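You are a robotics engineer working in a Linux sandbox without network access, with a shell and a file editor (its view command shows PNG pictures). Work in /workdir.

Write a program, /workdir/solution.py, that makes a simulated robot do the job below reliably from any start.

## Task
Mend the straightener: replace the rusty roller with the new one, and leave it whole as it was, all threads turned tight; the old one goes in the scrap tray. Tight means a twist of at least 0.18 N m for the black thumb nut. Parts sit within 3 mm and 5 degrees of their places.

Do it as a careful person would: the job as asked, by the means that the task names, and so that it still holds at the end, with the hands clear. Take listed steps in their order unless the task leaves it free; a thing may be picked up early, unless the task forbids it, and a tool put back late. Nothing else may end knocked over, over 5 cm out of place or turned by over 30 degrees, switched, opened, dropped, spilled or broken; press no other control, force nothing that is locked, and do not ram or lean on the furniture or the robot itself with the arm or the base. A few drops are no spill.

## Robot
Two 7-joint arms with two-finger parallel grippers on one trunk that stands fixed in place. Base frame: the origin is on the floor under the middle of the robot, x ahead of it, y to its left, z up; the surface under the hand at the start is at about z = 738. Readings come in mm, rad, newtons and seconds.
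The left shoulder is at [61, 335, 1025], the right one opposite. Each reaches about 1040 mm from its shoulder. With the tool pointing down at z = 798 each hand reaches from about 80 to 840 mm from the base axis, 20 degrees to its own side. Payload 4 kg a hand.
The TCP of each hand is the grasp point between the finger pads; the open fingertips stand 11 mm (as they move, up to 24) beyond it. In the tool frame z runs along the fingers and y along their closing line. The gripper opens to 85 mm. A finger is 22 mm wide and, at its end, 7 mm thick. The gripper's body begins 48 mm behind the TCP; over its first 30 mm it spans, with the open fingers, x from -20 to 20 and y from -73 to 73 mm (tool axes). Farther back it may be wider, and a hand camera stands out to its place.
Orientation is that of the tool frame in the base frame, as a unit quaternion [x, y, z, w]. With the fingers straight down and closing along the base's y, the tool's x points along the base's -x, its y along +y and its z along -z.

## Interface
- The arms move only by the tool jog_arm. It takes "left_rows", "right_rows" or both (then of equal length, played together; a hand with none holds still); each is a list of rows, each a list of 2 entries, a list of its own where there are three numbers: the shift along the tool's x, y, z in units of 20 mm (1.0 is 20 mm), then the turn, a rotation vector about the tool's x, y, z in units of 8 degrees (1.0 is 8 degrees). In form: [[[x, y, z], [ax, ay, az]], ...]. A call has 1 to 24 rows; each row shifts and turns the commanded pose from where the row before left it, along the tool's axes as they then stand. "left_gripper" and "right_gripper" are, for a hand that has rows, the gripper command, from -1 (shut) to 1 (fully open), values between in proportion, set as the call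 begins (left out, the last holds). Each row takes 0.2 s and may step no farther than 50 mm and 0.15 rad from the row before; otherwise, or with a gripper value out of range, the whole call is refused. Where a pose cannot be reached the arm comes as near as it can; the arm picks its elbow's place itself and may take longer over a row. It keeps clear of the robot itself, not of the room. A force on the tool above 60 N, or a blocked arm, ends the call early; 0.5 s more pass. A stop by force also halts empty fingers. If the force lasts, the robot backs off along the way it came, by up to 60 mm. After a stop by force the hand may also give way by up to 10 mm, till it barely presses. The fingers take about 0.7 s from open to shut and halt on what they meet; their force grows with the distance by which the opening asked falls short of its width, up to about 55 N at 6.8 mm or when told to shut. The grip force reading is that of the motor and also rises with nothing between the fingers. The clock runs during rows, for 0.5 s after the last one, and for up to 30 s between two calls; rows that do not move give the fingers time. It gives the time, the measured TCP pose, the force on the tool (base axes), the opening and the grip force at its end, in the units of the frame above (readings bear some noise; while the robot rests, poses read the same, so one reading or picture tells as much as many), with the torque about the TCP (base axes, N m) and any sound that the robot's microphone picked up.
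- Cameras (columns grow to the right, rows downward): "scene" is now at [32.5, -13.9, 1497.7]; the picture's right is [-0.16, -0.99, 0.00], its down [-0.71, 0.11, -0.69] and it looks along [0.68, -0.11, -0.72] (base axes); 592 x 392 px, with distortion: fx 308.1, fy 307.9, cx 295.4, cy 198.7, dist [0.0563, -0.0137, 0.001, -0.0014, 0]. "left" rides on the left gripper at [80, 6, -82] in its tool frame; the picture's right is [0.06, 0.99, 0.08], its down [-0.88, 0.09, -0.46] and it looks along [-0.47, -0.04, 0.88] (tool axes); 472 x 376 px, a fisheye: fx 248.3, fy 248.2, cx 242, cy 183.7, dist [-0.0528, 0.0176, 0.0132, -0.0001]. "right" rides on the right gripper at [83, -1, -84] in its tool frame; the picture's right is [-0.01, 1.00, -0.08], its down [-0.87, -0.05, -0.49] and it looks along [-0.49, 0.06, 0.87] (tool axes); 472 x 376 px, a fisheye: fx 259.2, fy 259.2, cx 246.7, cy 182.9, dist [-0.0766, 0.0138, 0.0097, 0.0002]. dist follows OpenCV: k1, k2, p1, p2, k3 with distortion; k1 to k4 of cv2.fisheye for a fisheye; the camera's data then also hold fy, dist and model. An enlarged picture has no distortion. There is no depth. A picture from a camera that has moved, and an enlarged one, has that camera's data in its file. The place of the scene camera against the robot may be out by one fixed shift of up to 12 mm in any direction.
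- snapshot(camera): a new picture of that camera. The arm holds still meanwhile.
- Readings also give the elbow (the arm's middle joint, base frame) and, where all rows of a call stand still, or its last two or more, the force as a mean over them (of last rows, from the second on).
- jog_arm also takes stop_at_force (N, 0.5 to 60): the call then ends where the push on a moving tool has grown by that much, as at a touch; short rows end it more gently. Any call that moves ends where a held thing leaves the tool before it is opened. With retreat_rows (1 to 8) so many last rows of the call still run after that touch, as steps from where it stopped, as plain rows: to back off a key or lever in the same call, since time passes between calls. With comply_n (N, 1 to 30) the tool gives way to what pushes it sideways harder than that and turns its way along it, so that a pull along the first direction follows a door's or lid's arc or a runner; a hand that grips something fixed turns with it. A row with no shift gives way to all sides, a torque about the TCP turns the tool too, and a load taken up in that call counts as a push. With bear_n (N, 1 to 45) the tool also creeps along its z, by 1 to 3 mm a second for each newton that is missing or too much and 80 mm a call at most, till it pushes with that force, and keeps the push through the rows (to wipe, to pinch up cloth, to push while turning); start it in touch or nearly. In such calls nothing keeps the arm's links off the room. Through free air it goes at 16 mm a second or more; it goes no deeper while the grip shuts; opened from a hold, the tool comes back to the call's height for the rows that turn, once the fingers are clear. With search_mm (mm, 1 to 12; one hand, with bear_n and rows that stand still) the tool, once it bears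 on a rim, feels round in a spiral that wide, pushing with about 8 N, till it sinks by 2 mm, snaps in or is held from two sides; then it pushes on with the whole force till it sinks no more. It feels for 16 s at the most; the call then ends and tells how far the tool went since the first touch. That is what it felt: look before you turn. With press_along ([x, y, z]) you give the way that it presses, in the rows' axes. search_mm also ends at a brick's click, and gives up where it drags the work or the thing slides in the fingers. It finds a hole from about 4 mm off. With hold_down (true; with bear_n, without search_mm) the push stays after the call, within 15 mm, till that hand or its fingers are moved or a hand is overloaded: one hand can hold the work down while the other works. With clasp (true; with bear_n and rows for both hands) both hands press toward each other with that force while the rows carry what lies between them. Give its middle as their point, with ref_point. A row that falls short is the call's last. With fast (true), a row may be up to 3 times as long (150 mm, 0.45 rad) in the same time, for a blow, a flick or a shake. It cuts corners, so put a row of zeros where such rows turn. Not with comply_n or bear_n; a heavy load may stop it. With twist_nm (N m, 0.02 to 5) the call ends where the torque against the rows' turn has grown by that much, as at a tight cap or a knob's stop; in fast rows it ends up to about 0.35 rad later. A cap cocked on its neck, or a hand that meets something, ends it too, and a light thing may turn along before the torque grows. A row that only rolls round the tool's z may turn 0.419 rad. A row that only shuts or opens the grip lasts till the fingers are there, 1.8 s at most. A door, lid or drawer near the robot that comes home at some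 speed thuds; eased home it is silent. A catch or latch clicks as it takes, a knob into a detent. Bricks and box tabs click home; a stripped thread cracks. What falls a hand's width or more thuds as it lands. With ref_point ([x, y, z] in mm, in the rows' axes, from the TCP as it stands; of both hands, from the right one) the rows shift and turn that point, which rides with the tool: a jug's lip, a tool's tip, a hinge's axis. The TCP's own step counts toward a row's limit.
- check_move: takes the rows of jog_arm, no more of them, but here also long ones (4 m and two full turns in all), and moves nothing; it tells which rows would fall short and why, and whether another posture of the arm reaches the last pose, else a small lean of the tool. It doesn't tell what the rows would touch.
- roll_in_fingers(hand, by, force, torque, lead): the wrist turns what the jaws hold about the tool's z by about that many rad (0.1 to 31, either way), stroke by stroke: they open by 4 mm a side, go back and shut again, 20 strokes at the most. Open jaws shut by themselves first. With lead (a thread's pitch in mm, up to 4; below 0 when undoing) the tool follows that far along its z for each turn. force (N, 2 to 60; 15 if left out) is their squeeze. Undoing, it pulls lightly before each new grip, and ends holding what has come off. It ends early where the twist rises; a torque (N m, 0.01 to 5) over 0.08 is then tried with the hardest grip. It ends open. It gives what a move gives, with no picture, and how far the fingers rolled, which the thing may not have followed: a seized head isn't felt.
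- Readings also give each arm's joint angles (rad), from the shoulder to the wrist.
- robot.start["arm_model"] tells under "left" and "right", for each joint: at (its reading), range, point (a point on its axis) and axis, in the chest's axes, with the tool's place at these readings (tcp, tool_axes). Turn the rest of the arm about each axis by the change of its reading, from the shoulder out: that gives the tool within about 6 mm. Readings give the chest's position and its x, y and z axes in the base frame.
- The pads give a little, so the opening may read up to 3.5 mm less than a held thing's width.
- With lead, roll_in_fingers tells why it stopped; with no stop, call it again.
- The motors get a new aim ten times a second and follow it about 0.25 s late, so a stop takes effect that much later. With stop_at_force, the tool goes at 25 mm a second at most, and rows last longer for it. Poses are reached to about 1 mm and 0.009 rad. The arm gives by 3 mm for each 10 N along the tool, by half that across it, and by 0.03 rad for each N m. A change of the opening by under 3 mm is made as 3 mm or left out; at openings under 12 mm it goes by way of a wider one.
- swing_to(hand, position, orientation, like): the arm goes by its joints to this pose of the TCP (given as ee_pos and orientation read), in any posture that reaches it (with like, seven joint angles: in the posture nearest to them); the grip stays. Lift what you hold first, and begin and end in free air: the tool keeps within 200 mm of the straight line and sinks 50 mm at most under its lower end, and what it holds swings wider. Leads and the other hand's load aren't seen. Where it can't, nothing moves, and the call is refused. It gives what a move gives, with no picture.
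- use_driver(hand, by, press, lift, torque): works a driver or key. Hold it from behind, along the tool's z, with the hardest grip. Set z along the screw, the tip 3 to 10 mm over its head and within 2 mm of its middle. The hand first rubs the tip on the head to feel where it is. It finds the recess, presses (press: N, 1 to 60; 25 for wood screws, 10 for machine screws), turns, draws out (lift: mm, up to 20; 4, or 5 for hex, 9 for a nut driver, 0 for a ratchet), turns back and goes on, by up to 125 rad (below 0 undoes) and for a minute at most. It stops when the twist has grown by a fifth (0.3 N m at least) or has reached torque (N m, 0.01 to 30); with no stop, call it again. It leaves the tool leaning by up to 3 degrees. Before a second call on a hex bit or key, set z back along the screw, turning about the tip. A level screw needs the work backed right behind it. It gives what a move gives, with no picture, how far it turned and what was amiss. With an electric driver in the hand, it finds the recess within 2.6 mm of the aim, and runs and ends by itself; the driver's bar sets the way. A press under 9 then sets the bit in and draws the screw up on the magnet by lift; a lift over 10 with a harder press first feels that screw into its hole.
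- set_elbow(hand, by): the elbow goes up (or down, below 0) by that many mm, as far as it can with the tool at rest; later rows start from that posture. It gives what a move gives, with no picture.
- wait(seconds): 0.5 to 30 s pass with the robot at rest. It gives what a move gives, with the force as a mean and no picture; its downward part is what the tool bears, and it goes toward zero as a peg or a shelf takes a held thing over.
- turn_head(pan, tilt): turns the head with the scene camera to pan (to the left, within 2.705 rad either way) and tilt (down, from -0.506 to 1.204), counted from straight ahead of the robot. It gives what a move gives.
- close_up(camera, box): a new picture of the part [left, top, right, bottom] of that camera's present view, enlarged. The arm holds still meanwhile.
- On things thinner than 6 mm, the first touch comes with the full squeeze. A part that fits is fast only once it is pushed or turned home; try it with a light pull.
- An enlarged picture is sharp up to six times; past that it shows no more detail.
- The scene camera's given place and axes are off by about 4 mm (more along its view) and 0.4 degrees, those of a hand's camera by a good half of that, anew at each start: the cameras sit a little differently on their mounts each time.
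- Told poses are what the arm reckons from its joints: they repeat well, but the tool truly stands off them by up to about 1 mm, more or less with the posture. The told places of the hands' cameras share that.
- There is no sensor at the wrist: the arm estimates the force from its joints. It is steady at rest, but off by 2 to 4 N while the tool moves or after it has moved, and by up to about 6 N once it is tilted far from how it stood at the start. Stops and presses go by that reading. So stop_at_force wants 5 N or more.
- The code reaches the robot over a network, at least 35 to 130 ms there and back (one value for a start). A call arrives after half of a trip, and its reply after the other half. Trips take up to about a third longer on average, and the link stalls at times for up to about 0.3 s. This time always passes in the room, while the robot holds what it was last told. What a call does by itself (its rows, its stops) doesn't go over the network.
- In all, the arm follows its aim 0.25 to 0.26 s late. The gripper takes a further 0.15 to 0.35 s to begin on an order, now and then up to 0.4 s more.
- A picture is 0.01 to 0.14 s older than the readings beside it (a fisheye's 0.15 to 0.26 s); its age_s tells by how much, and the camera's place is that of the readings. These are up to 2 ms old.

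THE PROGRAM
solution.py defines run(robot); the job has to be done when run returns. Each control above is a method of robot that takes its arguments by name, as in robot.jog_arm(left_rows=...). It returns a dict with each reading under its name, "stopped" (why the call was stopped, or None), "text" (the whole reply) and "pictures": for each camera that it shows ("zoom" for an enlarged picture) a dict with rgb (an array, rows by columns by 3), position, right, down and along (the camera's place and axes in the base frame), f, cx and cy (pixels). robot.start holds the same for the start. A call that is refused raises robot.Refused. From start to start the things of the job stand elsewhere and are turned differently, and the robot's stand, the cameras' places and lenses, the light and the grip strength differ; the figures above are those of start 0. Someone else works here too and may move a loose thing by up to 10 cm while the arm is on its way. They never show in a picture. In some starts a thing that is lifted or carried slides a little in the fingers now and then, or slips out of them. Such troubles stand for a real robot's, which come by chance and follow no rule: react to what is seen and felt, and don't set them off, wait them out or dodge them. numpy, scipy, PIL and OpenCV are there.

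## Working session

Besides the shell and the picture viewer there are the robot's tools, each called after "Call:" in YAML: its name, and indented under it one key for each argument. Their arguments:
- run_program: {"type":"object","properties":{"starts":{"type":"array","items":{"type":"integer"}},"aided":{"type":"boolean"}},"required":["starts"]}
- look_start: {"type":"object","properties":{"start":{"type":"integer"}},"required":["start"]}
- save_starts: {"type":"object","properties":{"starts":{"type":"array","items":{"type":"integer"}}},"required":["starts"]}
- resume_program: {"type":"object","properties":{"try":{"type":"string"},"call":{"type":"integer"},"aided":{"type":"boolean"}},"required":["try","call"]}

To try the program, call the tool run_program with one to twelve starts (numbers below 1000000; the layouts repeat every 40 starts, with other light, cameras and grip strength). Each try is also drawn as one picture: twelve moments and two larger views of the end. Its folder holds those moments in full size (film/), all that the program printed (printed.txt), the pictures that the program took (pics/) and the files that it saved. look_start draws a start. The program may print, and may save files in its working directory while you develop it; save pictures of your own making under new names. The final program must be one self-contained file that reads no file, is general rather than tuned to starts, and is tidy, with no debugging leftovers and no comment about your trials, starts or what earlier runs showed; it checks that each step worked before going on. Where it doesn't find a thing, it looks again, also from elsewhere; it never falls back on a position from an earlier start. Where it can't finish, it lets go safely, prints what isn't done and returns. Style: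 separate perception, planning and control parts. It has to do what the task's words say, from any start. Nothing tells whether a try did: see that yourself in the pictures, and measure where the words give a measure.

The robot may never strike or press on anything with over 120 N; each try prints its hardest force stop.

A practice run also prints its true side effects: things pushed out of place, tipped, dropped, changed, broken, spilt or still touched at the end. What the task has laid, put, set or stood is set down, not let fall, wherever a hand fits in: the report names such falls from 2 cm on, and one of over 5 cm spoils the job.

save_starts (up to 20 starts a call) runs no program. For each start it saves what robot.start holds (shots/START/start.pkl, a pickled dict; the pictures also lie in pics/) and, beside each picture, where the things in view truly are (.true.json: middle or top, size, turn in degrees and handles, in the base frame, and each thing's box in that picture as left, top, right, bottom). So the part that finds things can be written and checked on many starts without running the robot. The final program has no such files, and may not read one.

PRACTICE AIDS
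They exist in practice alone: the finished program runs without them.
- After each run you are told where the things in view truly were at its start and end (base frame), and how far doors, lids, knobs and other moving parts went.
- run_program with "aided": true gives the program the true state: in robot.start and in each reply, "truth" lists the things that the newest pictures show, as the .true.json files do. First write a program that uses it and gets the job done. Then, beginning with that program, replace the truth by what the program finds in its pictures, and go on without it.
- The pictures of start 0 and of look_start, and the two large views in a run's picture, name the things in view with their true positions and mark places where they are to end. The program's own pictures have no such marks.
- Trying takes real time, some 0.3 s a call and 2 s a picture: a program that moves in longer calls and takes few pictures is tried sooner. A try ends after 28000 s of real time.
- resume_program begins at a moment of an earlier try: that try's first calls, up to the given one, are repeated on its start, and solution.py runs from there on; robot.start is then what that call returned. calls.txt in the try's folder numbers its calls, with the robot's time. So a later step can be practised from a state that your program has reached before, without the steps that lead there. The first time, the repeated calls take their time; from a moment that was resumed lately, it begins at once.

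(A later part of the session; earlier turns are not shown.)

Call:
run_program:
  starts: [5,6,7,8,9,10,11,12,13,14,15,16]
  aided: true

```text
start 5: the program ran to its end; ended at 855 s after 463 calls; force stops 0; side effects: none; picture: runs/017_start5/film.png
truly, at the start (base frame, mm): roller middle [672.0, -172.0, 776.0], turned -99.0 degrees; roller middle [540.0, -391.0, 746.0], turned 82.0 degrees; yellow top plate middle [682.0, -200.0, 799.0], turned -99.0 degrees; black thumb nut middle [694.0, -121.0, 813.0], turned -15.0 degrees; black thumb nut middle [670.0, -279.0, 812.0], turned -99.0 degrees; rusty roller middle [664.0, -224.0, 776.0], turned -99.0 degrees; scrap top [771.0, 126.0, 743.0], turned -113.0 degrees; leaflet middle [844.0, -248.0, 863.0], turned -98.0 degrees; scrap tray middle [771.0, 126.0, 754.0], turned -113.0 degrees
truly, at the end (base frame, mm): roller middle [687.0, -253.0, 776.0], turned -99.0 degrees; roller middle [672.0, -172.0, 776.0], turned -99.0 degrees; brass spacer middle [672.0, -172.0, 788.0], turned -99.0 degrees; roller middle [664.0, -224.0, 776.0], turned 79.0 degrees; brass spacer middle [664.0, -224.0, 788.0], turned -98.0 degrees; yellow top plate middle [682.0, -200.0, 799.0], turned -99.0 degrees; black thumb nut middle [694.0, -121.0, 812.0], turned 83.0 degrees; black thumb nut middle [670.0, -279.0, 812.0], turned 65.0 degrees; rusty roller middle [771.0, 127.0, 750.0], turned -30.0 degrees; scrap top [771.0, 126.0, 743.0], turned -113.0 degrees
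The first thumb nut is down and tight with 0.38 N m.
The second thumb nut is down and tight with 0.38 N m.
The straightener is mended.

start 6: the program ran to its end; ended at 1174 s after 612 calls; force stops 0; side effects: none; picture: runs/017_start6/film.png
truly, at the start (base frame, mm): roller middle [673.0, -23.0, 785.0], turned -78.0 degrees; yellow top plate middle [694.0, -48.0, 810.0], turned -78.0 degrees; black thumb nut middle [675.0, 38.0, 825.0], turned 23.0 degrees; black thumb nut middle [712.0, -133.0, 824.0], turned -78.0 degrees; rusty roller middle [685.0, -79.0, 785.0], turned -78.0 degrees; scrap top [663.0, 169.0, 748.0], turned -99.0 degrees; scrap tray middle [663.0, 169.0, 759.0], turned -99.0 degrees
truly, at the end (base frame, mm): roller middle [720.0, -101.0, 785.0], turned -78.0 degrees; roller middle [673.0, -23.0, 785.0], turned -78.0 degrees; roller middle [685.0, -79.0, 785.0], turned 93.0 degrees; yellow top plate middle [693.0, -48.0, 810.0], turned -78.0 degrees; black thumb nut middle [675.0, 38.0, 824.0], turned -55.0 degrees; black thumb nut middle [712.0, -133.0, 824.0], turned 93.0 degrees; rusty roller middle [666.0, 172.0, 756.0], turned -29.0 degrees; scrap top [663.0, 169.0, 748.0], turned -99.0 degrees
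The first thumb nut is down and tight with 0.39 N m.
The second thumb nut is down and tight with 0.40 N m.
The straightener is mended.

start 7: the program ran to its end; ended at 932 s after 491 calls; force stops 0; side effects: none; picture: runs/017_start7/film.png
truly, at the start (base frame, mm): roller middle [597.0, -115.0, 779.0], turned -97.0 degrees; roller middle [524.0, -97.0, 745.0], turned -92.0 degrees; yellow top plate middle [608.0, -147.0, 806.0], turned -97.0 degrees; black thumb nut middle [620.0, -56.0, 821.0], turned -97.0 degrees; black thumb nut middle [597.0, -238.0, 821.0], turned -97.0 degrees; rusty roller middle [589.0, -175.0, 779.0], turned -97.0 degrees; scrap top [681.0, 181.0, 741.0], turned -65.0 degrees; scrap tray middle [681.0, 181.0, 752.0], turned -65.0 degrees
truly, at the end (base frame, mm): roller middle [616.0, -208.0, 779.0], turned -97.0 degrees; roller middle [597.0, -115.0, 779.0], turned -97.0 degrees; brass spacer middle [597.0, -115.0, 793.0], turned -97.0 degrees; roller middle [589.0, -175.0, 779.0], turned -128.0 degrees; brass spacer middle [589.0, -175.0, 793.0], turned -98.0 degrees; yellow top plate middle [608.0, -146.0, 805.0], turned -97.0 degrees; black thumb nut middle [620.0, -56.0, 821.0], turned 44.0 degrees; black thumb nut middle [597.0, -238.0, 821.0], turned 52.0 degrees; rusty roller middle [681.0, 181.0, 749.0], turned -8.0 degrees; scrap top [681.0, 181.0, 741.0], turned -65.0 degrees
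While trying to take the top plate off: stopped in row 7 (right hand): the held thing left the tool; the commanded pose is now the measured one
While trying to put the top plate on: stopped in row 3 (right hand): the held thing left the tool; the commanded pose is now the measured one
The first thumb nut is down and tight with 0.41 N m.
The second thumb nut is down and tight with 0.41 N m.
The straightener is mended.

start 8: the program ran to its end; ended at 783 s after 543 calls; force stops 0; side effects: none; picture: runs/017_start8/film.png
truly, at the start (base frame, mm): roller middle [765.0, -178.0, 754.0], turned 103.0 degrees; roller middle [652.0, -184.0, 784.0], turned -105.0 degrees; roller middle [638.0, -235.0, 784.0], turned -105.0 degrees; yellow top plate middle [658.0, -213.0, 807.0], turned -105.0 degrees; black thumb nut middle [679.0, -134.0, 822.0], turned 128.0 degrees; black thumb nut middle [638.0, -291.0, 821.0], turned -105.0 degrees; scrap top [803.0, 0.0, 751.0], turned -131.0 degrees
truly, at the end (base frame, mm): roller middle [652.0, -184.0, 784.0], turned -105.0 degrees; brass spacer middle [652.0, -184.0, 796.0], turned -105.0 degrees; roller middle [638.0, -235.0, 784.0], turned -105.0 degrees; brass spacer middle [638.0, -235.0, 796.0], turned -105.0 degrees; yellow top plate middle [658.0, -213.0, 807.0], turned -105.0 degrees; black thumb nut middle [471.0, 15.0, 761.0], turned -147.0 degrees; black thumb nut middle [430.0, -237.0, 755.0], turned -162.0 degrees; rusty roller middle [805.0, 1.0, 758.0], turned -143.0 degrees; scrap top [803.0, 0.0, 751.0], turned -131.0 degrees
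While trying to screw the first thumb nut tight: the first thumb nut is not in the fingers
While trying to screw the first thumb nut tight: the first thumb nut is not seen
While trying to screw the first thumb nut tight: the first thumb nut is not seen
While trying to screw the first thumb nut tight: the first thumb nut is not seen
While trying to screw the first thumb nut tight: the right hand did not get to its goal
Not done: screw the first thumb nut tight; screw the second thumb nut tight

start 9: the program ran to its end; ended at 876 s after 448 calls; force stops 0; side effects: none; picture: runs/017_start9/film.png
truly, at the start (base frame, mm): roller middle [608.0, -468.0, 749.0], turned 180.0 degrees; roller middle [628.0, -164.0, 784.0], turned -99.0 degrees; roller middle [618.0, -224.0, 784.0], turned -99.0 degrees; brass spacer middle [618.0, -224.0, 798.0], turned -99.0 degrees; yellow top plate middle [638.0, -197.0, 810.0], turned -99.0 degrees; black thumb nut middle [653.0, -105.0, 826.0], turned -99.0 degrees; black thumb nut middle [624.0, -288.0, 826.0], turned -99.0 degrees; scrap top [591.0, 110.0, 745.0], turned -78.0 degrees; scrap tray middle [591.0, 110.0, 755.0], turned -78.0 degrees
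truly, at the end (base frame, mm): roller middle [644.0, -259.0, 784.0], turned -73.0 degrees; roller middle [628.0, -164.0, 784.0], turned -99.0 degrees; roller middle [618.0, -224.0, 784.0], turned -99.0 degrees; brass spacer middle [618.0, -224.0, 798.0], turned -99.0 degrees; yellow top plate middle [639.0, -196.0, 810.0], turned -99.0 degrees; black thumb nut middle [653.0, -105.0, 826.0], turned 35.0 degrees; black thumb nut middle [624.0, -288.0, 826.0], turned 22.0 degrees; rusty roller middle [593.0, 109.0, 753.0], turned -129.0 degrees; scrap top [591.0, 110.0, 745.0], turned -78.0 degrees
While trying to put the rusty roller in the scrap tray: the right hand did not get to its goal
The first thumb nut is down and tight with 0.38 N m.
The second thumb nut is down and tight with 0.46 N m.
The straightener is mended.

start 10: the program ran to its end; ended at 616 s after 376 calls; force stops 0; side effects: none; picture: runs/017_start10/film.png
truly, at the start (base frame, mm): roller middle [643.0, -232.0, 741.0], turned 94.0 degrees; roller middle [682.0, -44.0, 773.0], turned -94.0 degrees; roller middle [678.0, -100.0, 773.0], turned -94.0 degrees; brass spacer middle [678.0, -100.0, 786.0], turned -94.0 degrees; yellow top plate middle [694.0, -73.0, 798.0], turned -94.0 degrees; black thumb nut middle [700.0, 13.0, 812.0], turned -94.0 degrees; black thumb nut middle [689.0, -159.0, 814.0], turned 129.0 degrees; scrap top [676.0, 172.0, 738.0], turned -110.0 degrees; scrap tray middle [676.0, 172.0, 749.0], turned -110.0 degrees
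truly, at the end (base frame, mm): roller middle [712.0, -18.0, 773.0], turned -94.0 degrees; roller middle [709.0, -74.0, 773.0], turned -94.0 degrees; roller middle [643.0, -232.0, 741.0], turned 94.0 degrees; brass spacer middle [575.0, -102.0, 750.0], turned -147.0 degrees; roller middle [682.0, -44.0, 773.0], turned -94.0 degrees; brass spacer middle [682.0, -44.0, 786.0], turned -94.0 degrees; roller middle [678.0, -100.0, 773.0], turned -94.0 degrees; brass spacer middle [678.0, -100.0, 786.0], turned -94.0 degrees; yellow top plate middle [594.0, -64.0, 739.0], turned -94.0 degrees; black thumb nut middle [487.0, 27.0, 743.0], turned -34.0 degrees; black thumb nut middle [474.0, -146.0, 743.0], turned -90.0 degrees; rusty roller middle [705.0, -130.0, 773.0], turned -94.0 degrees; scrap top [676.0, 172.0, 738.0], turned -110.0 degrees
While trying to take the top plate off: stopped in row 4 (right hand): the held thing left the tool; the commanded pose is now the measured one
While trying to take its spacer off: stopped in row 8 (right hand): the held thing left the tool; the commanded pose is now the measured one
While trying to take its spacer off: the spacer is not seen
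While trying to take its spacer off: the spacer is not seen
While trying to take its spacer off: the spacer is not seen
While trying to take its spacer off: the spacer is not seen
Not done: take its spacer off; put the rusty roller in the scrap tray; put the new roller on; put the spacer on; put the top plate on; screw the first thumb nut tight; screw the second thumb nut tight

start 11: the program ran to its end; ended at 739 s after 404 calls; force stops 0; side effects: none; picture: runs/017_start11/film.png
truly, at the start (base frame, mm): roller middle [541.0, -62.0, 745.0], turned -101.0 degrees; roller middle [593.0, 24.0, 780.0], turned -87.0 degrees; brass spacer middle [593.0, 24.0, 793.0], turned -87.0 degrees; roller middle [596.0, -37.0, 780.0], turned -87.0 degrees; brass spacer middle [596.0, -37.0, 793.0], turned -87.0 degrees; yellow top plate middle [610.0, -6.0, 806.0], turned -87.0 degrees; black thumb nut middle [605.0, 87.0, 823.0], turned -13.0 degrees; black thumb nut middle [616.0, -98.0, 822.0], turned 87.0 degrees; scrap top [546.0, 234.0, 741.0], turned -32.0 degrees; scrap tray middle [546.0, 234.0, 752.0], turned -32.0 degrees
truly, at the end (base frame, mm): roller middle [626.0, -4.0, 780.0], turned -111.0 degrees; roller middle [629.0, -65.0, 780.0], turned -87.0 degrees; roller middle [593.0, 24.0, 780.0], turned -87.0 degrees; brass spacer middle [593.0, 24.0, 793.0], turned -87.0 degrees; roller middle [596.0, -37.0, 780.0], turned -87.0 degrees; brass spacer middle [596.0, -37.0, 793.0], turned -87.0 degrees; yellow top plate middle [611.0, -5.0, 806.0], turned -86.0 degrees; black thumb nut middle [605.0, 87.0, 821.0], turned 15.0 degrees; black thumb nut middle [616.0, -98.0, 821.0], turned -87.0 degrees; rusty roller middle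 [546.0, 234.0, 749.0], turned -42.0 degrees; scrap top [546.0, 234.0, 741.0], turned -32.0 degrees; scrap tray middle [546.0, 234.0, 752.0], turned -32.0 degrees
While trying to put the new roller on: stopped in row 3 (right hand): the held thing left the tool; the commanded pose is now the measured one
The first thumb nut is down and tight with 0.54 N m.
The second thumb nut is down and tight with 0.39 N m.
The straightener is mended.

start 12: the program ran to its end; ended at 983 s after 525 calls; force stops 0; side effects: none; picture: runs/017_start12/film.png
truly, at the start (base frame, mm): roller middle [688.0, -130.0, 777.0], turned -76.0 degrees; roller middle [580.0, -188.0, 745.0], turned -168.0 degrees; yellow top plate middle [708.0, -153.0, 801.0], turned -76.0 degrees; black thumb nut middle [688.0, -71.0, 815.0], turned -76.0 degrees; black thumb nut middle [728.0, -234.0, 816.0], turned 145.0 degrees; rusty roller middle [701.0, -183.0, 777.0], turned -76.0 degrees; scrap top [629.0, 59.0, 742.0], turned -52.0 degrees; scrap tray middle [629.0, 59.0, 752.0], turned -52.0 degrees
truly, at the end (base frame, mm): roller middle [688.0, -130.0, 777.0], turned -76.0 degrees; roller middle [701.0, -183.0, 777.0], turned -170.0 degrees; yellow top plate middle [708.0, -153.0, 800.0], turned -76.0 degrees; black thumb nut middle [688.0, -71.0, 815.0], turned 95.0 degrees; black thumb nut middle [728.0, -234.0, 815.0], turned 8.0 degrees; rusty roller middle [631.0, 60.0, 749.0], turned -48.0 degrees; scrap top [629.0, 59.0, 742.0], turned -52.0 degrees
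While trying to put the top plate on: stopped in row 3 (right hand): the held thing left the tool; the commanded pose is now the measured one
The first thumb nut is down and tight with 0.37 N m.
While trying to screw the second thumb nut tight: the second thumb nut slid in the fingers
The second thumb nut is down and tight with 0.41 N m.
The straightener is mended.

start 13: the program ran to its end; ended at 1019 s after 528 calls; force stops 0; side effects: none; picture: runs/017_start13/film.png
truly, at the start (base frame, mm): roller middle [442.0, -250.0, 739.0], turned -175.0 degrees; roller middle [606.0, -95.0, 770.0], turned -92.0 degrees; roller middle [603.0, -149.0, 770.0], turned -92.0 degrees; yellow top plate middle [618.0, -123.0, 794.0], turned -92.0 degrees; black thumb nut middle [622.0, -40.0, 808.0], turned 172.0 degrees; black thumb nut middle [615.0, -206.0, 808.0], turned -92.0 degrees; scrap top [686.0, 201.0, 736.0], turned -117.0 degrees; scrap tray middle [686.0, 201.0, 747.0], turned -117.0 degrees
truly, at the end (base frame, mm): roller middle [632.0, -123.0, 770.0], turned 173.0 degrees; roller middle [630.0, -177.0, 770.0], turned -92.0 degrees; roller middle [606.0, -95.0, 770.0], turned -92.0 degrees; brass spacer middle [606.0, -95.0, 782.0], turned -92.0 degrees; roller middle [603.0, -149.0, 770.0], turned -92.0 degrees; brass spacer middle [603.0, -149.0, 782.0], turned -92.0 degrees; yellow top plate middle [618.0, -123.0, 794.0], turned -92.0 degrees; black thumb nut middle [622.0, -40.0, 808.0], turned -63.0 degrees; black thumb nut middle [615.0, -206.0, 808.0], turned -97.0 degrees; rusty roller middle [687.0, 203.0, 743.0], turned -9.0 degrees; scrap top [686.0, 201.0, 736.0], turned -117.0 degrees
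The first thumb nut is down and tight with 0.59 N m.
The second thumb nut is down and tight with 0.38 N m.
The straightener is mended.

start 14: the program ran to its end; ended at 868 s after 462 calls; force stops 0; side effects: none; picture: runs/017_start14/film.png
truly, at the start (base frame, mm): roller middle [576.0, -422.0, 753.0], turned -154.0 degrees; roller middle [644.0, -136.0, 784.0], turned -99.0 degrees; roller middle [635.0, -190.0, 784.0], turned -99.0 degrees; yellow top plate middle [653.0, -165.0, 808.0], turned -99.0 degrees; black thumb nut middle [666.0, -83.0, 823.0], turned 40.0 degrees; black thumb nut middle [641.0, -247.0, 822.0], turned 85.0 degrees; scrap top [629.0, 187.0, 750.0], turned -74.0 degrees; scrap tray middle [629.0, 187.0, 760.0], turned -74.0 degrees
truly, at the end (base frame, mm): roller middle [667.0, -167.0, 784.0], turned -153.0 degrees; roller middle [659.0, -221.0, 784.0], turned -99.0 degrees; roller middle [644.0, -136.0, 784.0], turned -99.0 degrees; brass spacer middle [644.0, -136.0, 797.0], turned -99.0 degrees; roller middle [635.0, -190.0, 784.0], turned -99.0 degrees; brass spacer middle [635.0, -190.0, 797.0], turned -99.0 degrees; yellow top plate middle [654.0, -165.0, 808.0], turned -99.0 degrees; black thumb nut middle [666.0, -83.0, 822.0], turned 64.0 degrees; black thumb nut middle [641.0, -247.0, 822.0], turned -34.0 degrees; rusty roller middle [630.0, 186.0, 757.0], turned -16.0 degrees; scrap top [629.0, 187.0, 750.0], turned -74.0 degrees
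The first thumb nut is down and tight with 0.39 N m.
The second thumb nut is down and tight with 0.44 N m.
The straightener is mended.

start 15: the program ran to its end; ended at 1095 s after 550 calls; force stops 0; side effects: none; picture: runs/017_start15/film.png
truly, at the start (base frame, mm): roller middle [540.0, -86.0, 750.0], turned 21.0 degrees; roller middle [666.0, 5.0, 780.0], turned -84.0 degrees; roller middle [671.0, -48.0, 780.0], turned -84.0 degrees; yellow top plate middle [682.0, -20.0, 803.0], turned -84.0 degrees; black thumb nut middle [674.0, 61.0, 818.0], turned 121.0 degrees; black thumb nut middle [691.0, -102.0, 817.0], turned -84.0 degrees; scrap top [727.0, 295.0, 746.0], turned -84.0 degrees; scrap tray middle [727.0, 295.0, 757.0], turned -84.0 degrees
truly, at the end (base frame, mm): roller middle [696.0, -19.0, 780.0], turned 0.0 degrees; roller middle [701.0, -72.0, 780.0], turned -84.0 degrees; roller middle [666.0, 5.0, 780.0], turned -84.0 degrees; brass spacer middle [666.0, 5.0, 792.0], turned -84.0 degrees; roller middle [671.0, -48.0, 780.0], turned -84.0 degrees; brass spacer middle [671.0, -48.0, 792.0], turned -84.0 degrees; yellow top plate middle [683.0, -20.0, 803.0], turned -84.0 degrees; black thumb nut middle [674.0, 61.0, 817.0], turned -57.0 degrees; black thumb nut middle [691.0, -102.0, 817.0], turned -10.0 degrees; rusty roller middle [728.0, 295.0, 753.0], turned -10.0 degrees; scrap top [727.0, 295.0, 746.0], turned -84.0 degrees
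The first thumb nut is down and tight with 0.39 N m.
The second thumb nut is down and tight with 0.37 N m.
The straightener is mended.

start 16: the program ran to its end; ended at 802 s after 438 calls; force stops 0; side effects: none; picture: runs/017_start16/film.png
truly, at the start (base frame, mm): roller middle [772.0, -356.0, 739.0], turned 38.0 degrees; roller middle [608.0, -188.0, 771.0], turned -93.0 degrees; roller middle [605.0, -243.0, 771.0], turned -93.0 degrees; brass spacer middle [605.0, -243.0, 783.0], turned -93.0 degrees; yellow top plate middle [621.0, -216.0, 795.0], turned -93.0 degrees; black thumb nut middle [625.0, -131.0, 810.0], turned -74.0 degrees; black thumb nut middle [617.0, -301.0, 811.0], turned 34.0 degrees; scrap top [582.0, 59.0, 736.0], turned -86.0 degrees; scrap tray middle [582.0, 59.0, 746.0], turned -86.0 degrees
truly, at the end (base frame, mm): roller middle [632.0, -272.0, 771.0], turned -93.0 degrees; roller middle [608.0, -188.0, 771.0], turned -93.0 degrees; brass spacer middle [608.0, -188.0, 783.0], turned -93.0 degrees; roller middle [605.0, -243.0, 771.0], turned -93.0 degrees; brass spacer middle [605.0, -243.0, 783.0], turned -93.0 degrees; yellow top plate middle [621.0, -216.0, 795.0], turned -93.0 degrees; black thumb nut middle [625.0, -131.0, 809.0], turned 31.0 degrees; black thumb nut middle [617.0, -301.0, 809.0], turned -86.0 degrees; rusty roller middle [583.0, 60.0, 743.0], turned -129.0 degrees; scrap top [582.0, 59.0, 736.0], turned -86.0 degrees
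While trying to put the new roller on: the fingers met something on the way down
The first thumb nut is down and tight with 0.37 N m.
The second thumb nut is down and tight with 0.41 N m.
The straightener is mended.
```

```bash
cd /workdir && wc -l src/*.py dev/shim.py && cat src/a_head.py src/b_percept.py
```

```text
   96 src/a_head.py
  293 src/b_percept.py
  236 src/c_plan.py
  364 src/d_robot.py
  256 src/e_job.py
   69 dev/shim.py
 1314 total
"""Mend the wire straightener: swap its rusty roller for the new one.

The straightener is taken apart (thumb nuts, top plate, one spacer), the rusty
roller goes in the scrap tray, and all is put back in the leaflet's order.
Lengths are in mm and angles in degrees; points are in the base frame unless
said otherwise.
"""
import copy
import itertools
from contextlib import suppress
from dataclasses import dataclass, replace

import cv2
import numpy as np
from scipy.optimize import least_squares
from scipy.spatial.transform import Rotation

UP = np.array([0.0, 0.0, 1.0])


class Trouble(Exception):
    """A step could not be done."""


def about_z(angle):
    return Rotation.from_euler("z", angle, degrees=True).as_matrix()


def about_y(angle):
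    return Rotation.from_euler("y", angle, degrees=True).as_matrix()


def bearing(vector):
    return np.degrees(np.arctan2(vector[1], vector[0]))


def nearest_turn(angle, to, period=360.0):
    """The angle, moved by whole periods to lie nearest to another."""
    return to + (angle - to + period / 2) % period - period / 2


def at_height(point, z):
    return np.array([point[0], point[1], z], float)


def flat_distance(a, b):
    return float(np.hypot(a[0] - b[0], a[1] - b[1]))


# =============================================================================
# The straightener's proportions. Its true size is measured, as one scale.
# Its own axes: x along the plate, y toward the row of three rollers, z up.
# =============================================================================

SEATS = np.array([[-56, 14.5, 0], [56, 14.5, 0], [0, 14.5, 0], [-28, -14.5, 0], [28, -14.5, 0]])
STUDS = np.array([[-86.0, 0, 0], [86.0, 0, 0]])
PIN_HOLE = 4.55
ROLLER_FOOT, SPACER_FOOT, PLATE_FOOT, PLATE_TOP = 32.0, 47.0, 58.5, 69.5
PIN_TOP, STUD_TOP = 65.0, 78.0
THREAD_PITCH = 1.0
BASE_LENGTH, BASE_WIDTH = 236.0, 84.0
TRAY_LENGTH, TRAY_WIDTH, TRAY_RIM, TRAY_FLOOR = 130.0, 100.0, 29.0, 4.0
ROUGH_TABLE = 740.0


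@dataclass(frozen=True)
class Shape:
    """A part's size and finish. A ring has a bore; the plate has a length instead."""
    finish: str
    width: float
    height: float
    bore: float = 0.0
    length: float = 0.0

    def scaled(self, scale):
        return Shape(self.finish, *(scale * size for size in (self.width, self.height, self.bore, self.length)))

    @property
    def radii(self):
        return self.bore / 2, self.width / 2


NUT = Shape("black", 24.6, 18.0, bore=6.9)
SPACER = Shape("brass", 18.0, 10.4, bore=9.0)
NEW_ROLLER = Shape("steel", 30.0, 15.0, bore=9.0)
RUSTY_ROLLER = Shape("rust", 30.0, 15.0, bore=9.0)
PLATE = Shape("yellow", 44.0, 11.0, length=196.0)


@dataclass(frozen=True)
class Place:
    """The middle of a thing's underside and, unless it is round, the way its long side points."""
    foot: np.ndarray
    yaw: float = None


# =============================================================================
# Perception
# =============================================================================

class View:
    """A picture together with the pose of the camera that took it."""

    def __init__(self, picture, carrier=np.eye(3)):
        self.picture = picture
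        self.rgb = np.asarray(picture["rgb"], np.float32)
        self.position = np.array(picture["position"], float)
        self.axes = np.column_stack([picture[key] for key in ("right", "down", "along")])
        self.carrier = carrier

    def placed(self, position, axes):
        view = copy.copy(self)
        view.position, view.axes = position, axes
        return view

    def corrected(self, error):
        """This view with the camera shifted and turned by six values in its carrier's axes."""
        turn = Rotation.from_rotvec(self.carrier @ error[3:], degrees=True).as_matrix()
        return self.placed(self.position + self.carrier @ error[:3], turn @ self.axes)

    def along_sight(self, points, z):
        """Where the lines of sight to these points reach a height."""
        rays = points - self.position
        return self.position + rays * (z - self.position[2]) / rays[..., 2:]

    def project(self, points):
        x, y, z = np.moveaxis((np.asarray(points, float) - self.position) @ self.axes, -1, 0)
        model, d = self.picture.get("model"), self.picture.get("dist")
        if model == "fisheye":
            r = np.hypot(x, y) + 1e-9
            t = np.arctan2(r, z)
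            gain = t * (1 + d[0] * t**2 + d[1] * t**4 + d[2] * t**6 + d[3] * t**8) / r
            x, y = x * gain, y * gain
        else:
            x, y = x / np.maximum(z, 1.0), y / np.maximum(z, 1.0)
            if d is not None:
                r2 = np.minimum(x * x + y * y, 3.0)
                gain = 1 + d[0] * r2 + d[1] * r2**2 + d[4] * r2**3
                x, y = (x * gain + 2 * d[2] * x * y + d[3] * (r2 + 2 * x * x),
                        y * gain + 2 * d[3] * x * y + d[2] * (r2 + 2 * y * y))
        f = self.picture["f"]
        return np.stack([self.picture["cx"] + f * x, self.picture["cy"] + self.picture.get("fy", f) * y], -1)

    def shows(self, points):
        pixels = self.project(points)
        return np.all((pixels >= 1) & (pixels <= np.array(self.rgb.shape[1::-1]) - 2), -1)

    def colours(self, points):
        """The colours at a two-dimensional array of points."""
        pixels = self.project(points).astype(np.float32)
        return cv2.remap(self.rgb, pixels, None, cv2.INTER_CUBIC, borderMode=cv2.BORDER_REPLICATE).clip(0, 255)

    def pixel_size(self, point):
        """The mm that one pixel covers on a level surface at this point."""
        a, b, c = self.project(point + np.array([[0, 0, 0], [1, 0, 0], [0, 1, 0]]))
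        return float(max(abs(np.linalg.det([b - a, c - a])), 1e-2) ** -0.5)

    def box_round(self, points):
        """A box of this picture, square if it fits, that holds the points."""
        size = np.array(self.rgb.shape[1::-1])
        pixels = self.project(points).clip(0, size)
        half = np.minimum(max(np.ptp(pixels, axis=0).max() / 2, size[0] / 12), size / 2)
        middle = np.clip((pixels.min(0) + pixels.max(0)) / 2, half, size - half)
        return [int(round(v)) for v in (*(middle - half), *(middle + half))]


class TopView:
    """A picture redrawn as a square patch of a level plane, seen from straight above."""

    def __init__(self, view, centre, half, finest=0.12):
        self.centre = np.array(centre, float)
        self.step = max(view.pixel_size(self.centre) * 0.85, half / 400, finest)
        self.count = int(half / self.step)
        index = np.arange(2 * self.count + 1)
        self.grid = self.point(np.stack(np.meshgrid(index, index), -1))
        self.rgb = view.colours(self.grid)
        self.shown = view.shows(self.grid)
        self.edges = None

    def point(self, cell):
        flat = (np.asarray(cell, float) - self.count) * self.step
        return self.centre + np.concatenate([flat, np.zeros_like(flat[..., :1])], -1)

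    def value(self, image, points):
        """What an image of this patch holds at these points."""
        cells = np.round((np.asarray(points) - self.centre)[..., :2] / self.step + self.count)
        columns, rows = cells.clip(0, 2 * self.count).astype(int).T
        return image[rows, columns]

    def edge_directions(self):
        """Edge directions as doubled-angle unit vectors, fading out where there is only grain."""
        if self.edges is None:
            image = cv2.GaussianBlur(np.sqrt(self.rgb + 4), (0, 0), 0.9)
            gx, gy = (cv2.Sobel(image, cv2.CV_32F, *order, scale=1 / 8) for order in ((1, 0), (0, 1)))
            xx, yy, xy = (gx * gx).sum(-1), (gy * gy).sum(-1), (gx * gy).sum(-1)
            weight = self.shown / (xx + yy + 0.015)
            self.edges = (xx - yy) * weight, 2 * xy * weight
        return self.edges

    def circle_scores(self, radius):
        """For each cell, the share of a circle round it that runs along edges."""
        r = radius / self.step
        span = np.arange(-int(r + 3), int(r + 3) + 1)
        x, y = np.meshgrid(span, span)
        band = np.exp(-(np.hypot(x, y) - r) ** 2)
        kernel = band / band.sum() * np.exp(2j * np.arctan2(y, x))
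        return sum(cv2.filter2D(field, -1, part, borderType=cv2.BORDER_CONSTANT)
                   for field, part in zip(self.edge_directions(), (kernel.real, kernel.imag)))

    def peaks(self, scores, spacing, most):
        """The best local maxima, as (score, point)."""
        size = 2 * max(1, int(spacing / self.step)) + 1
        rows, columns = np.nonzero((scores >= cv2.dilate(scores, np.ones((size, size)))) & (scores > 0.1))
        order = np.argsort(-scores[rows, columns])[:most]
        return [(float(scores[rows[i], columns[i]]), self.point((columns[i], rows[i]))) for i in order]


def spokes(count):
    angles = np.linspace(0, 2 * np.pi, count, endpoint=False)
    return np.stack([np.cos(angles), np.sin(angles), np.zeros(count)], -1)


def outline(centre, radius):
    return np.asarray(centre, float) + radius * spokes(12)


def band_colours(view, centre, inner, outer):
    """The colours of a level ring-shaped band."""
    return view.colours(centre + np.linspace(inner, outer, 5)[:, None, None] * spokes(48)).reshape(-1, 3)


def is_yellow(rgb):
    r, g, b = np.moveaxis(rgb, -1, 0)
    return (r > 60) & (g > 0.55 * r) & (g < 1.12 * r) & (b < 0.72 * g)


def is_red(rgb):
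    r, g, b = np.moveaxis(rgb, -1, 0)
    return (r > 60) & (g < 0.55 * r) & (b < 0.6 * r) & (g - b < 0.2 * r)


def is_brown(rgb):
    r, g, b = np.moveaxis(rgb, -1, 0)
    return (r > 25) & (g < 0.8 * r) & (b < 0.7 * r) & (r - g > 0.7 * (g - b))


def centre_on_edges(view, centre, radii):
    """Move the centre of concentric level circles till they lie on the picture's edges."""
    centre = np.array(centre, float)
    pixel = max(view.pixel_size(centre), 0.12)
    rays = spokes(60)
    for reach in (5 * pixel, 3 * pixel):
        offsets = np.arange(-reach - pixel, reach + pixel, pixel / 4)
        nearness = np.exp(-(offsets / reach) ** 2)
        found, strengths = [], []
        for radius in radii:
            profile = np.sqrt(view.colours(centre + rays[:, None] * (radius + offsets)[:, None]) + 4)
            slope = np.linalg.norm(np.gradient(cv2.GaussianBlur(profile, (13, 1), 2.5), axis=1), axis=-1)
            best = (slope * nearness).argmax(1)
            found.append(offsets[best])
            strengths.append(np.minimum(slope[np.arange(len(rays)), best] / 0.08, 1.0))
        found, strengths = np.array(found), np.array(strengths)
        fit = least_squares(lambda p: (strengths * (rays[:, :2] @ p[:2] + p[2:, None] - found)).ravel(),
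                            np.zeros(2 + len(radii)), loss="soft_l1", f_scale=0.3 * pixel)
        centre[:2] += fit.x[:2]
    return centre


def find_rings(view, ring, around, spread):
    """Top faces of upright rings of about this size near a point at that face's height, best first."""
    top = TopView(view, around, spread + ring.width / 2 + 3, finest=0.25)
    sizes = np.outer((0.97, 1.0, 1.03), ring.radii)
    scores = np.sqrt([top.circle_scores(bore).clip(0) * top.circle_scores(rim).clip(0) for bore, rim in sizes])
    return [centre_on_edges(view, point, sizes[top.value(scores.argmax(0), point)])
            for score, point in top.peaks(scores.max(0), ring.width / 2, 12)
            if score > 0.42 and flat_distance(point, around) <= spread]


def match_pattern(model, seen):
    """The origin, yaw and scale that lay a level pattern of points on those seen."""
    flat_model, flat_seen = ((points - points.mean(0)) @ (1, 1j, 0) for points in (model, seen))
    turn = np.vdot(flat_model, flat_seen) / np.vdot(flat_model, flat_model)
    yaw, scale = np.degrees(np.angle(turn)), abs(turn)
    return seen.mean(0) - scale * about_z(yaw) @ model.mean(0), yaw, scale


def find_plate_holes(view, around, spread, scale=1.0, doubt=0.2):
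    """The five pin holes of a level plate, in the order of SEATS, or None."""
    top = TopView(view, around, spread + 75, finest=0.3)
    size = int(22 / top.step) | 1
    on_yellow = cv2.blur(is_yellow(top.rgb).astype(np.float32), (size, size)) > 0.2
    sizes = scale * np.linspace(1 - 0.6 * doubt, 1 + 0.6 * doubt, 5)
    scores = np.max([top.circle_scores(PIN_HOLE * size) for size in sizes], axis=0) * np.where(on_yellow, 1, 0.6)
    peaks = top.peaks(scores, 5, 40)
    points = np.array([point for _, point in peaks])
    best_score, best = 0.4, None
    for first, second in itertools.permutations(points, 2):
        size = flat_distance(first, second) / (SEATS[1, 0] - SEATS[0, 0])
        if abs(size / scale - 1) > doubt:
            continue
        expected = first + size * (SEATS - SEATS[0]) @ about_z(bearing(second - first)).T
        gaps = np.linalg.norm(expected[:, None] - points, axis=-1)
        matches = gaps.argmin(1)
        score = np.mean([peaks[i][0] for i in matches])
        if gaps.min(1).max() < 1.5 + top.step and top.value(on_yellow, expected).sum() >= 2 and score > best_score:
            best_score, best = score, (points[matches], size)
    if best is None:
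        return None
    return np.array([centre_on_edges(view, hole, (PIN_HOLE * best[1],)) for hole in best[0]])


def find_part(view, shape, near, spread):
    """The places of upright parts of this shape that stand near a point, at its height."""
    lift = shape.height * UP
    if shape.bore:
        return [Place(top - lift) for top in find_rings(view, shape, near + lift, spread)]
    holes = find_plate_holes(view, near + lift, spread, shape.length / PLATE.length, doubt=0.04)
    if holes is None:
        return []
    top, yaw, _ = match_pattern(SEATS, holes)
    return [Place(top - lift, yaw)]


def find_patch(view, around, spread, has_colour, lengths, widths):
    """The place of a level, oblong patch of one colour, or None."""
    top = TopView(view, around, spread + lengths[1] / 2, finest=0.8)
    mask = cv2.morphologyEx((has_colour(top.rgb) & top.shown).astype(np.uint8), cv2.MORPH_OPEN, np.ones((3, 3)))
    contours, _ = cv2.findContours(mask, cv2.RETR_EXTERNAL, cv2.CHAIN_APPROX_SIMPLE)
    for contour in sorted(contours, key=cv2.contourArea, reverse=True):
        cell, (length, width), yaw = cv2.minAreaRect(contour)
        if width > length:
            length, width, yaw = width, length, yaw + 90
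        if (lengths[0] < length * top.step < lengths[1] and widths[0] < width * top.step < widths[1]
                and cv2.contourArea(contour) > 0.6 * length * width):
            return Place(top.point(cell), yaw)
    return None


def find_plate_roughly(view, around, spread):
    return find_patch(view, around, spread, is_yellow, (140, 250), (30, 90))


def find_tray(view, around, spread):
    return find_patch(view, around, spread, is_red, (110, 175), (85, 145))


def rust_share(view, top, scale):
    """The share of a roller's face, outside of where a spacer would lie, that is brown."""
    return float(is_brown(band_colours(view, top, 11 * scale, 14 * scale)).mean())


def crossing_of_sights(sightings):
    """The point nearest to several lines of sight, each given as (view, point on it)."""
    rays = [(point - view.position) / np.linalg.norm(point - view.position) for view, point in sightings]
    across = [np.eye(3) - np.outer(ray, ray) for ray in rays]
    return np.linalg.solve(sum(across), sum(m @ point for m, (_, point) in zip(across, sightings)))


def fit_camera_error(sightings, z):
    """A hand camera's error on its mount, and the true holes, from views of the same holes at a known height."""
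    rays = [(holes - view.position) @ view.axes for view, holes in sightings]

    def holes_seen(error):
        views = [view.corrected(error) for view, _ in sightings]
        return np.array([view.along_sight(view.position + ray @ view.axes.T, z) for view, ray in zip(views, rays)])

    def misfit(error):
        holes = holes_seen(error)
        return np.concatenate([(holes - holes.mean(0)).ravel() / 0.5, error[:3] / 2.5, error[3:] / 0.25])

    error = least_squares(misfit, np.zeros(6)).x
    return error, holes_seen(error).mean(0)


class BareTable:
    """How much plain table top lies round each point near the straightener."""

    def __init__(self, view, around):
        self.top = TopView(view, around, 450, finest=2.0)
        image = cv2.GaussianBlur(np.log(self.top.rgb + 20), (0, 0), 1.2)
        steps = cv2.morphologyEx(image, cv2.MORPH_GRADIENT, np.ones((3, 3))).max(-1)
        _, regions = cv2.connectedComponents(((steps < 0.1) & self.top.shown).astype(np.uint8), connectivity=4)
        table = 1 + np.bincount(self.top.value(regions, around + 150 * spokes(72)), minlength=2)[1:].argmax()
        self.distances = cv2.distanceTransform((regions == table).astype(np.uint8), cv2.DIST_L2, 5) * self.top.step

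    def room(self, points):
        return float(self.top.value(self.distances, points).min())
```

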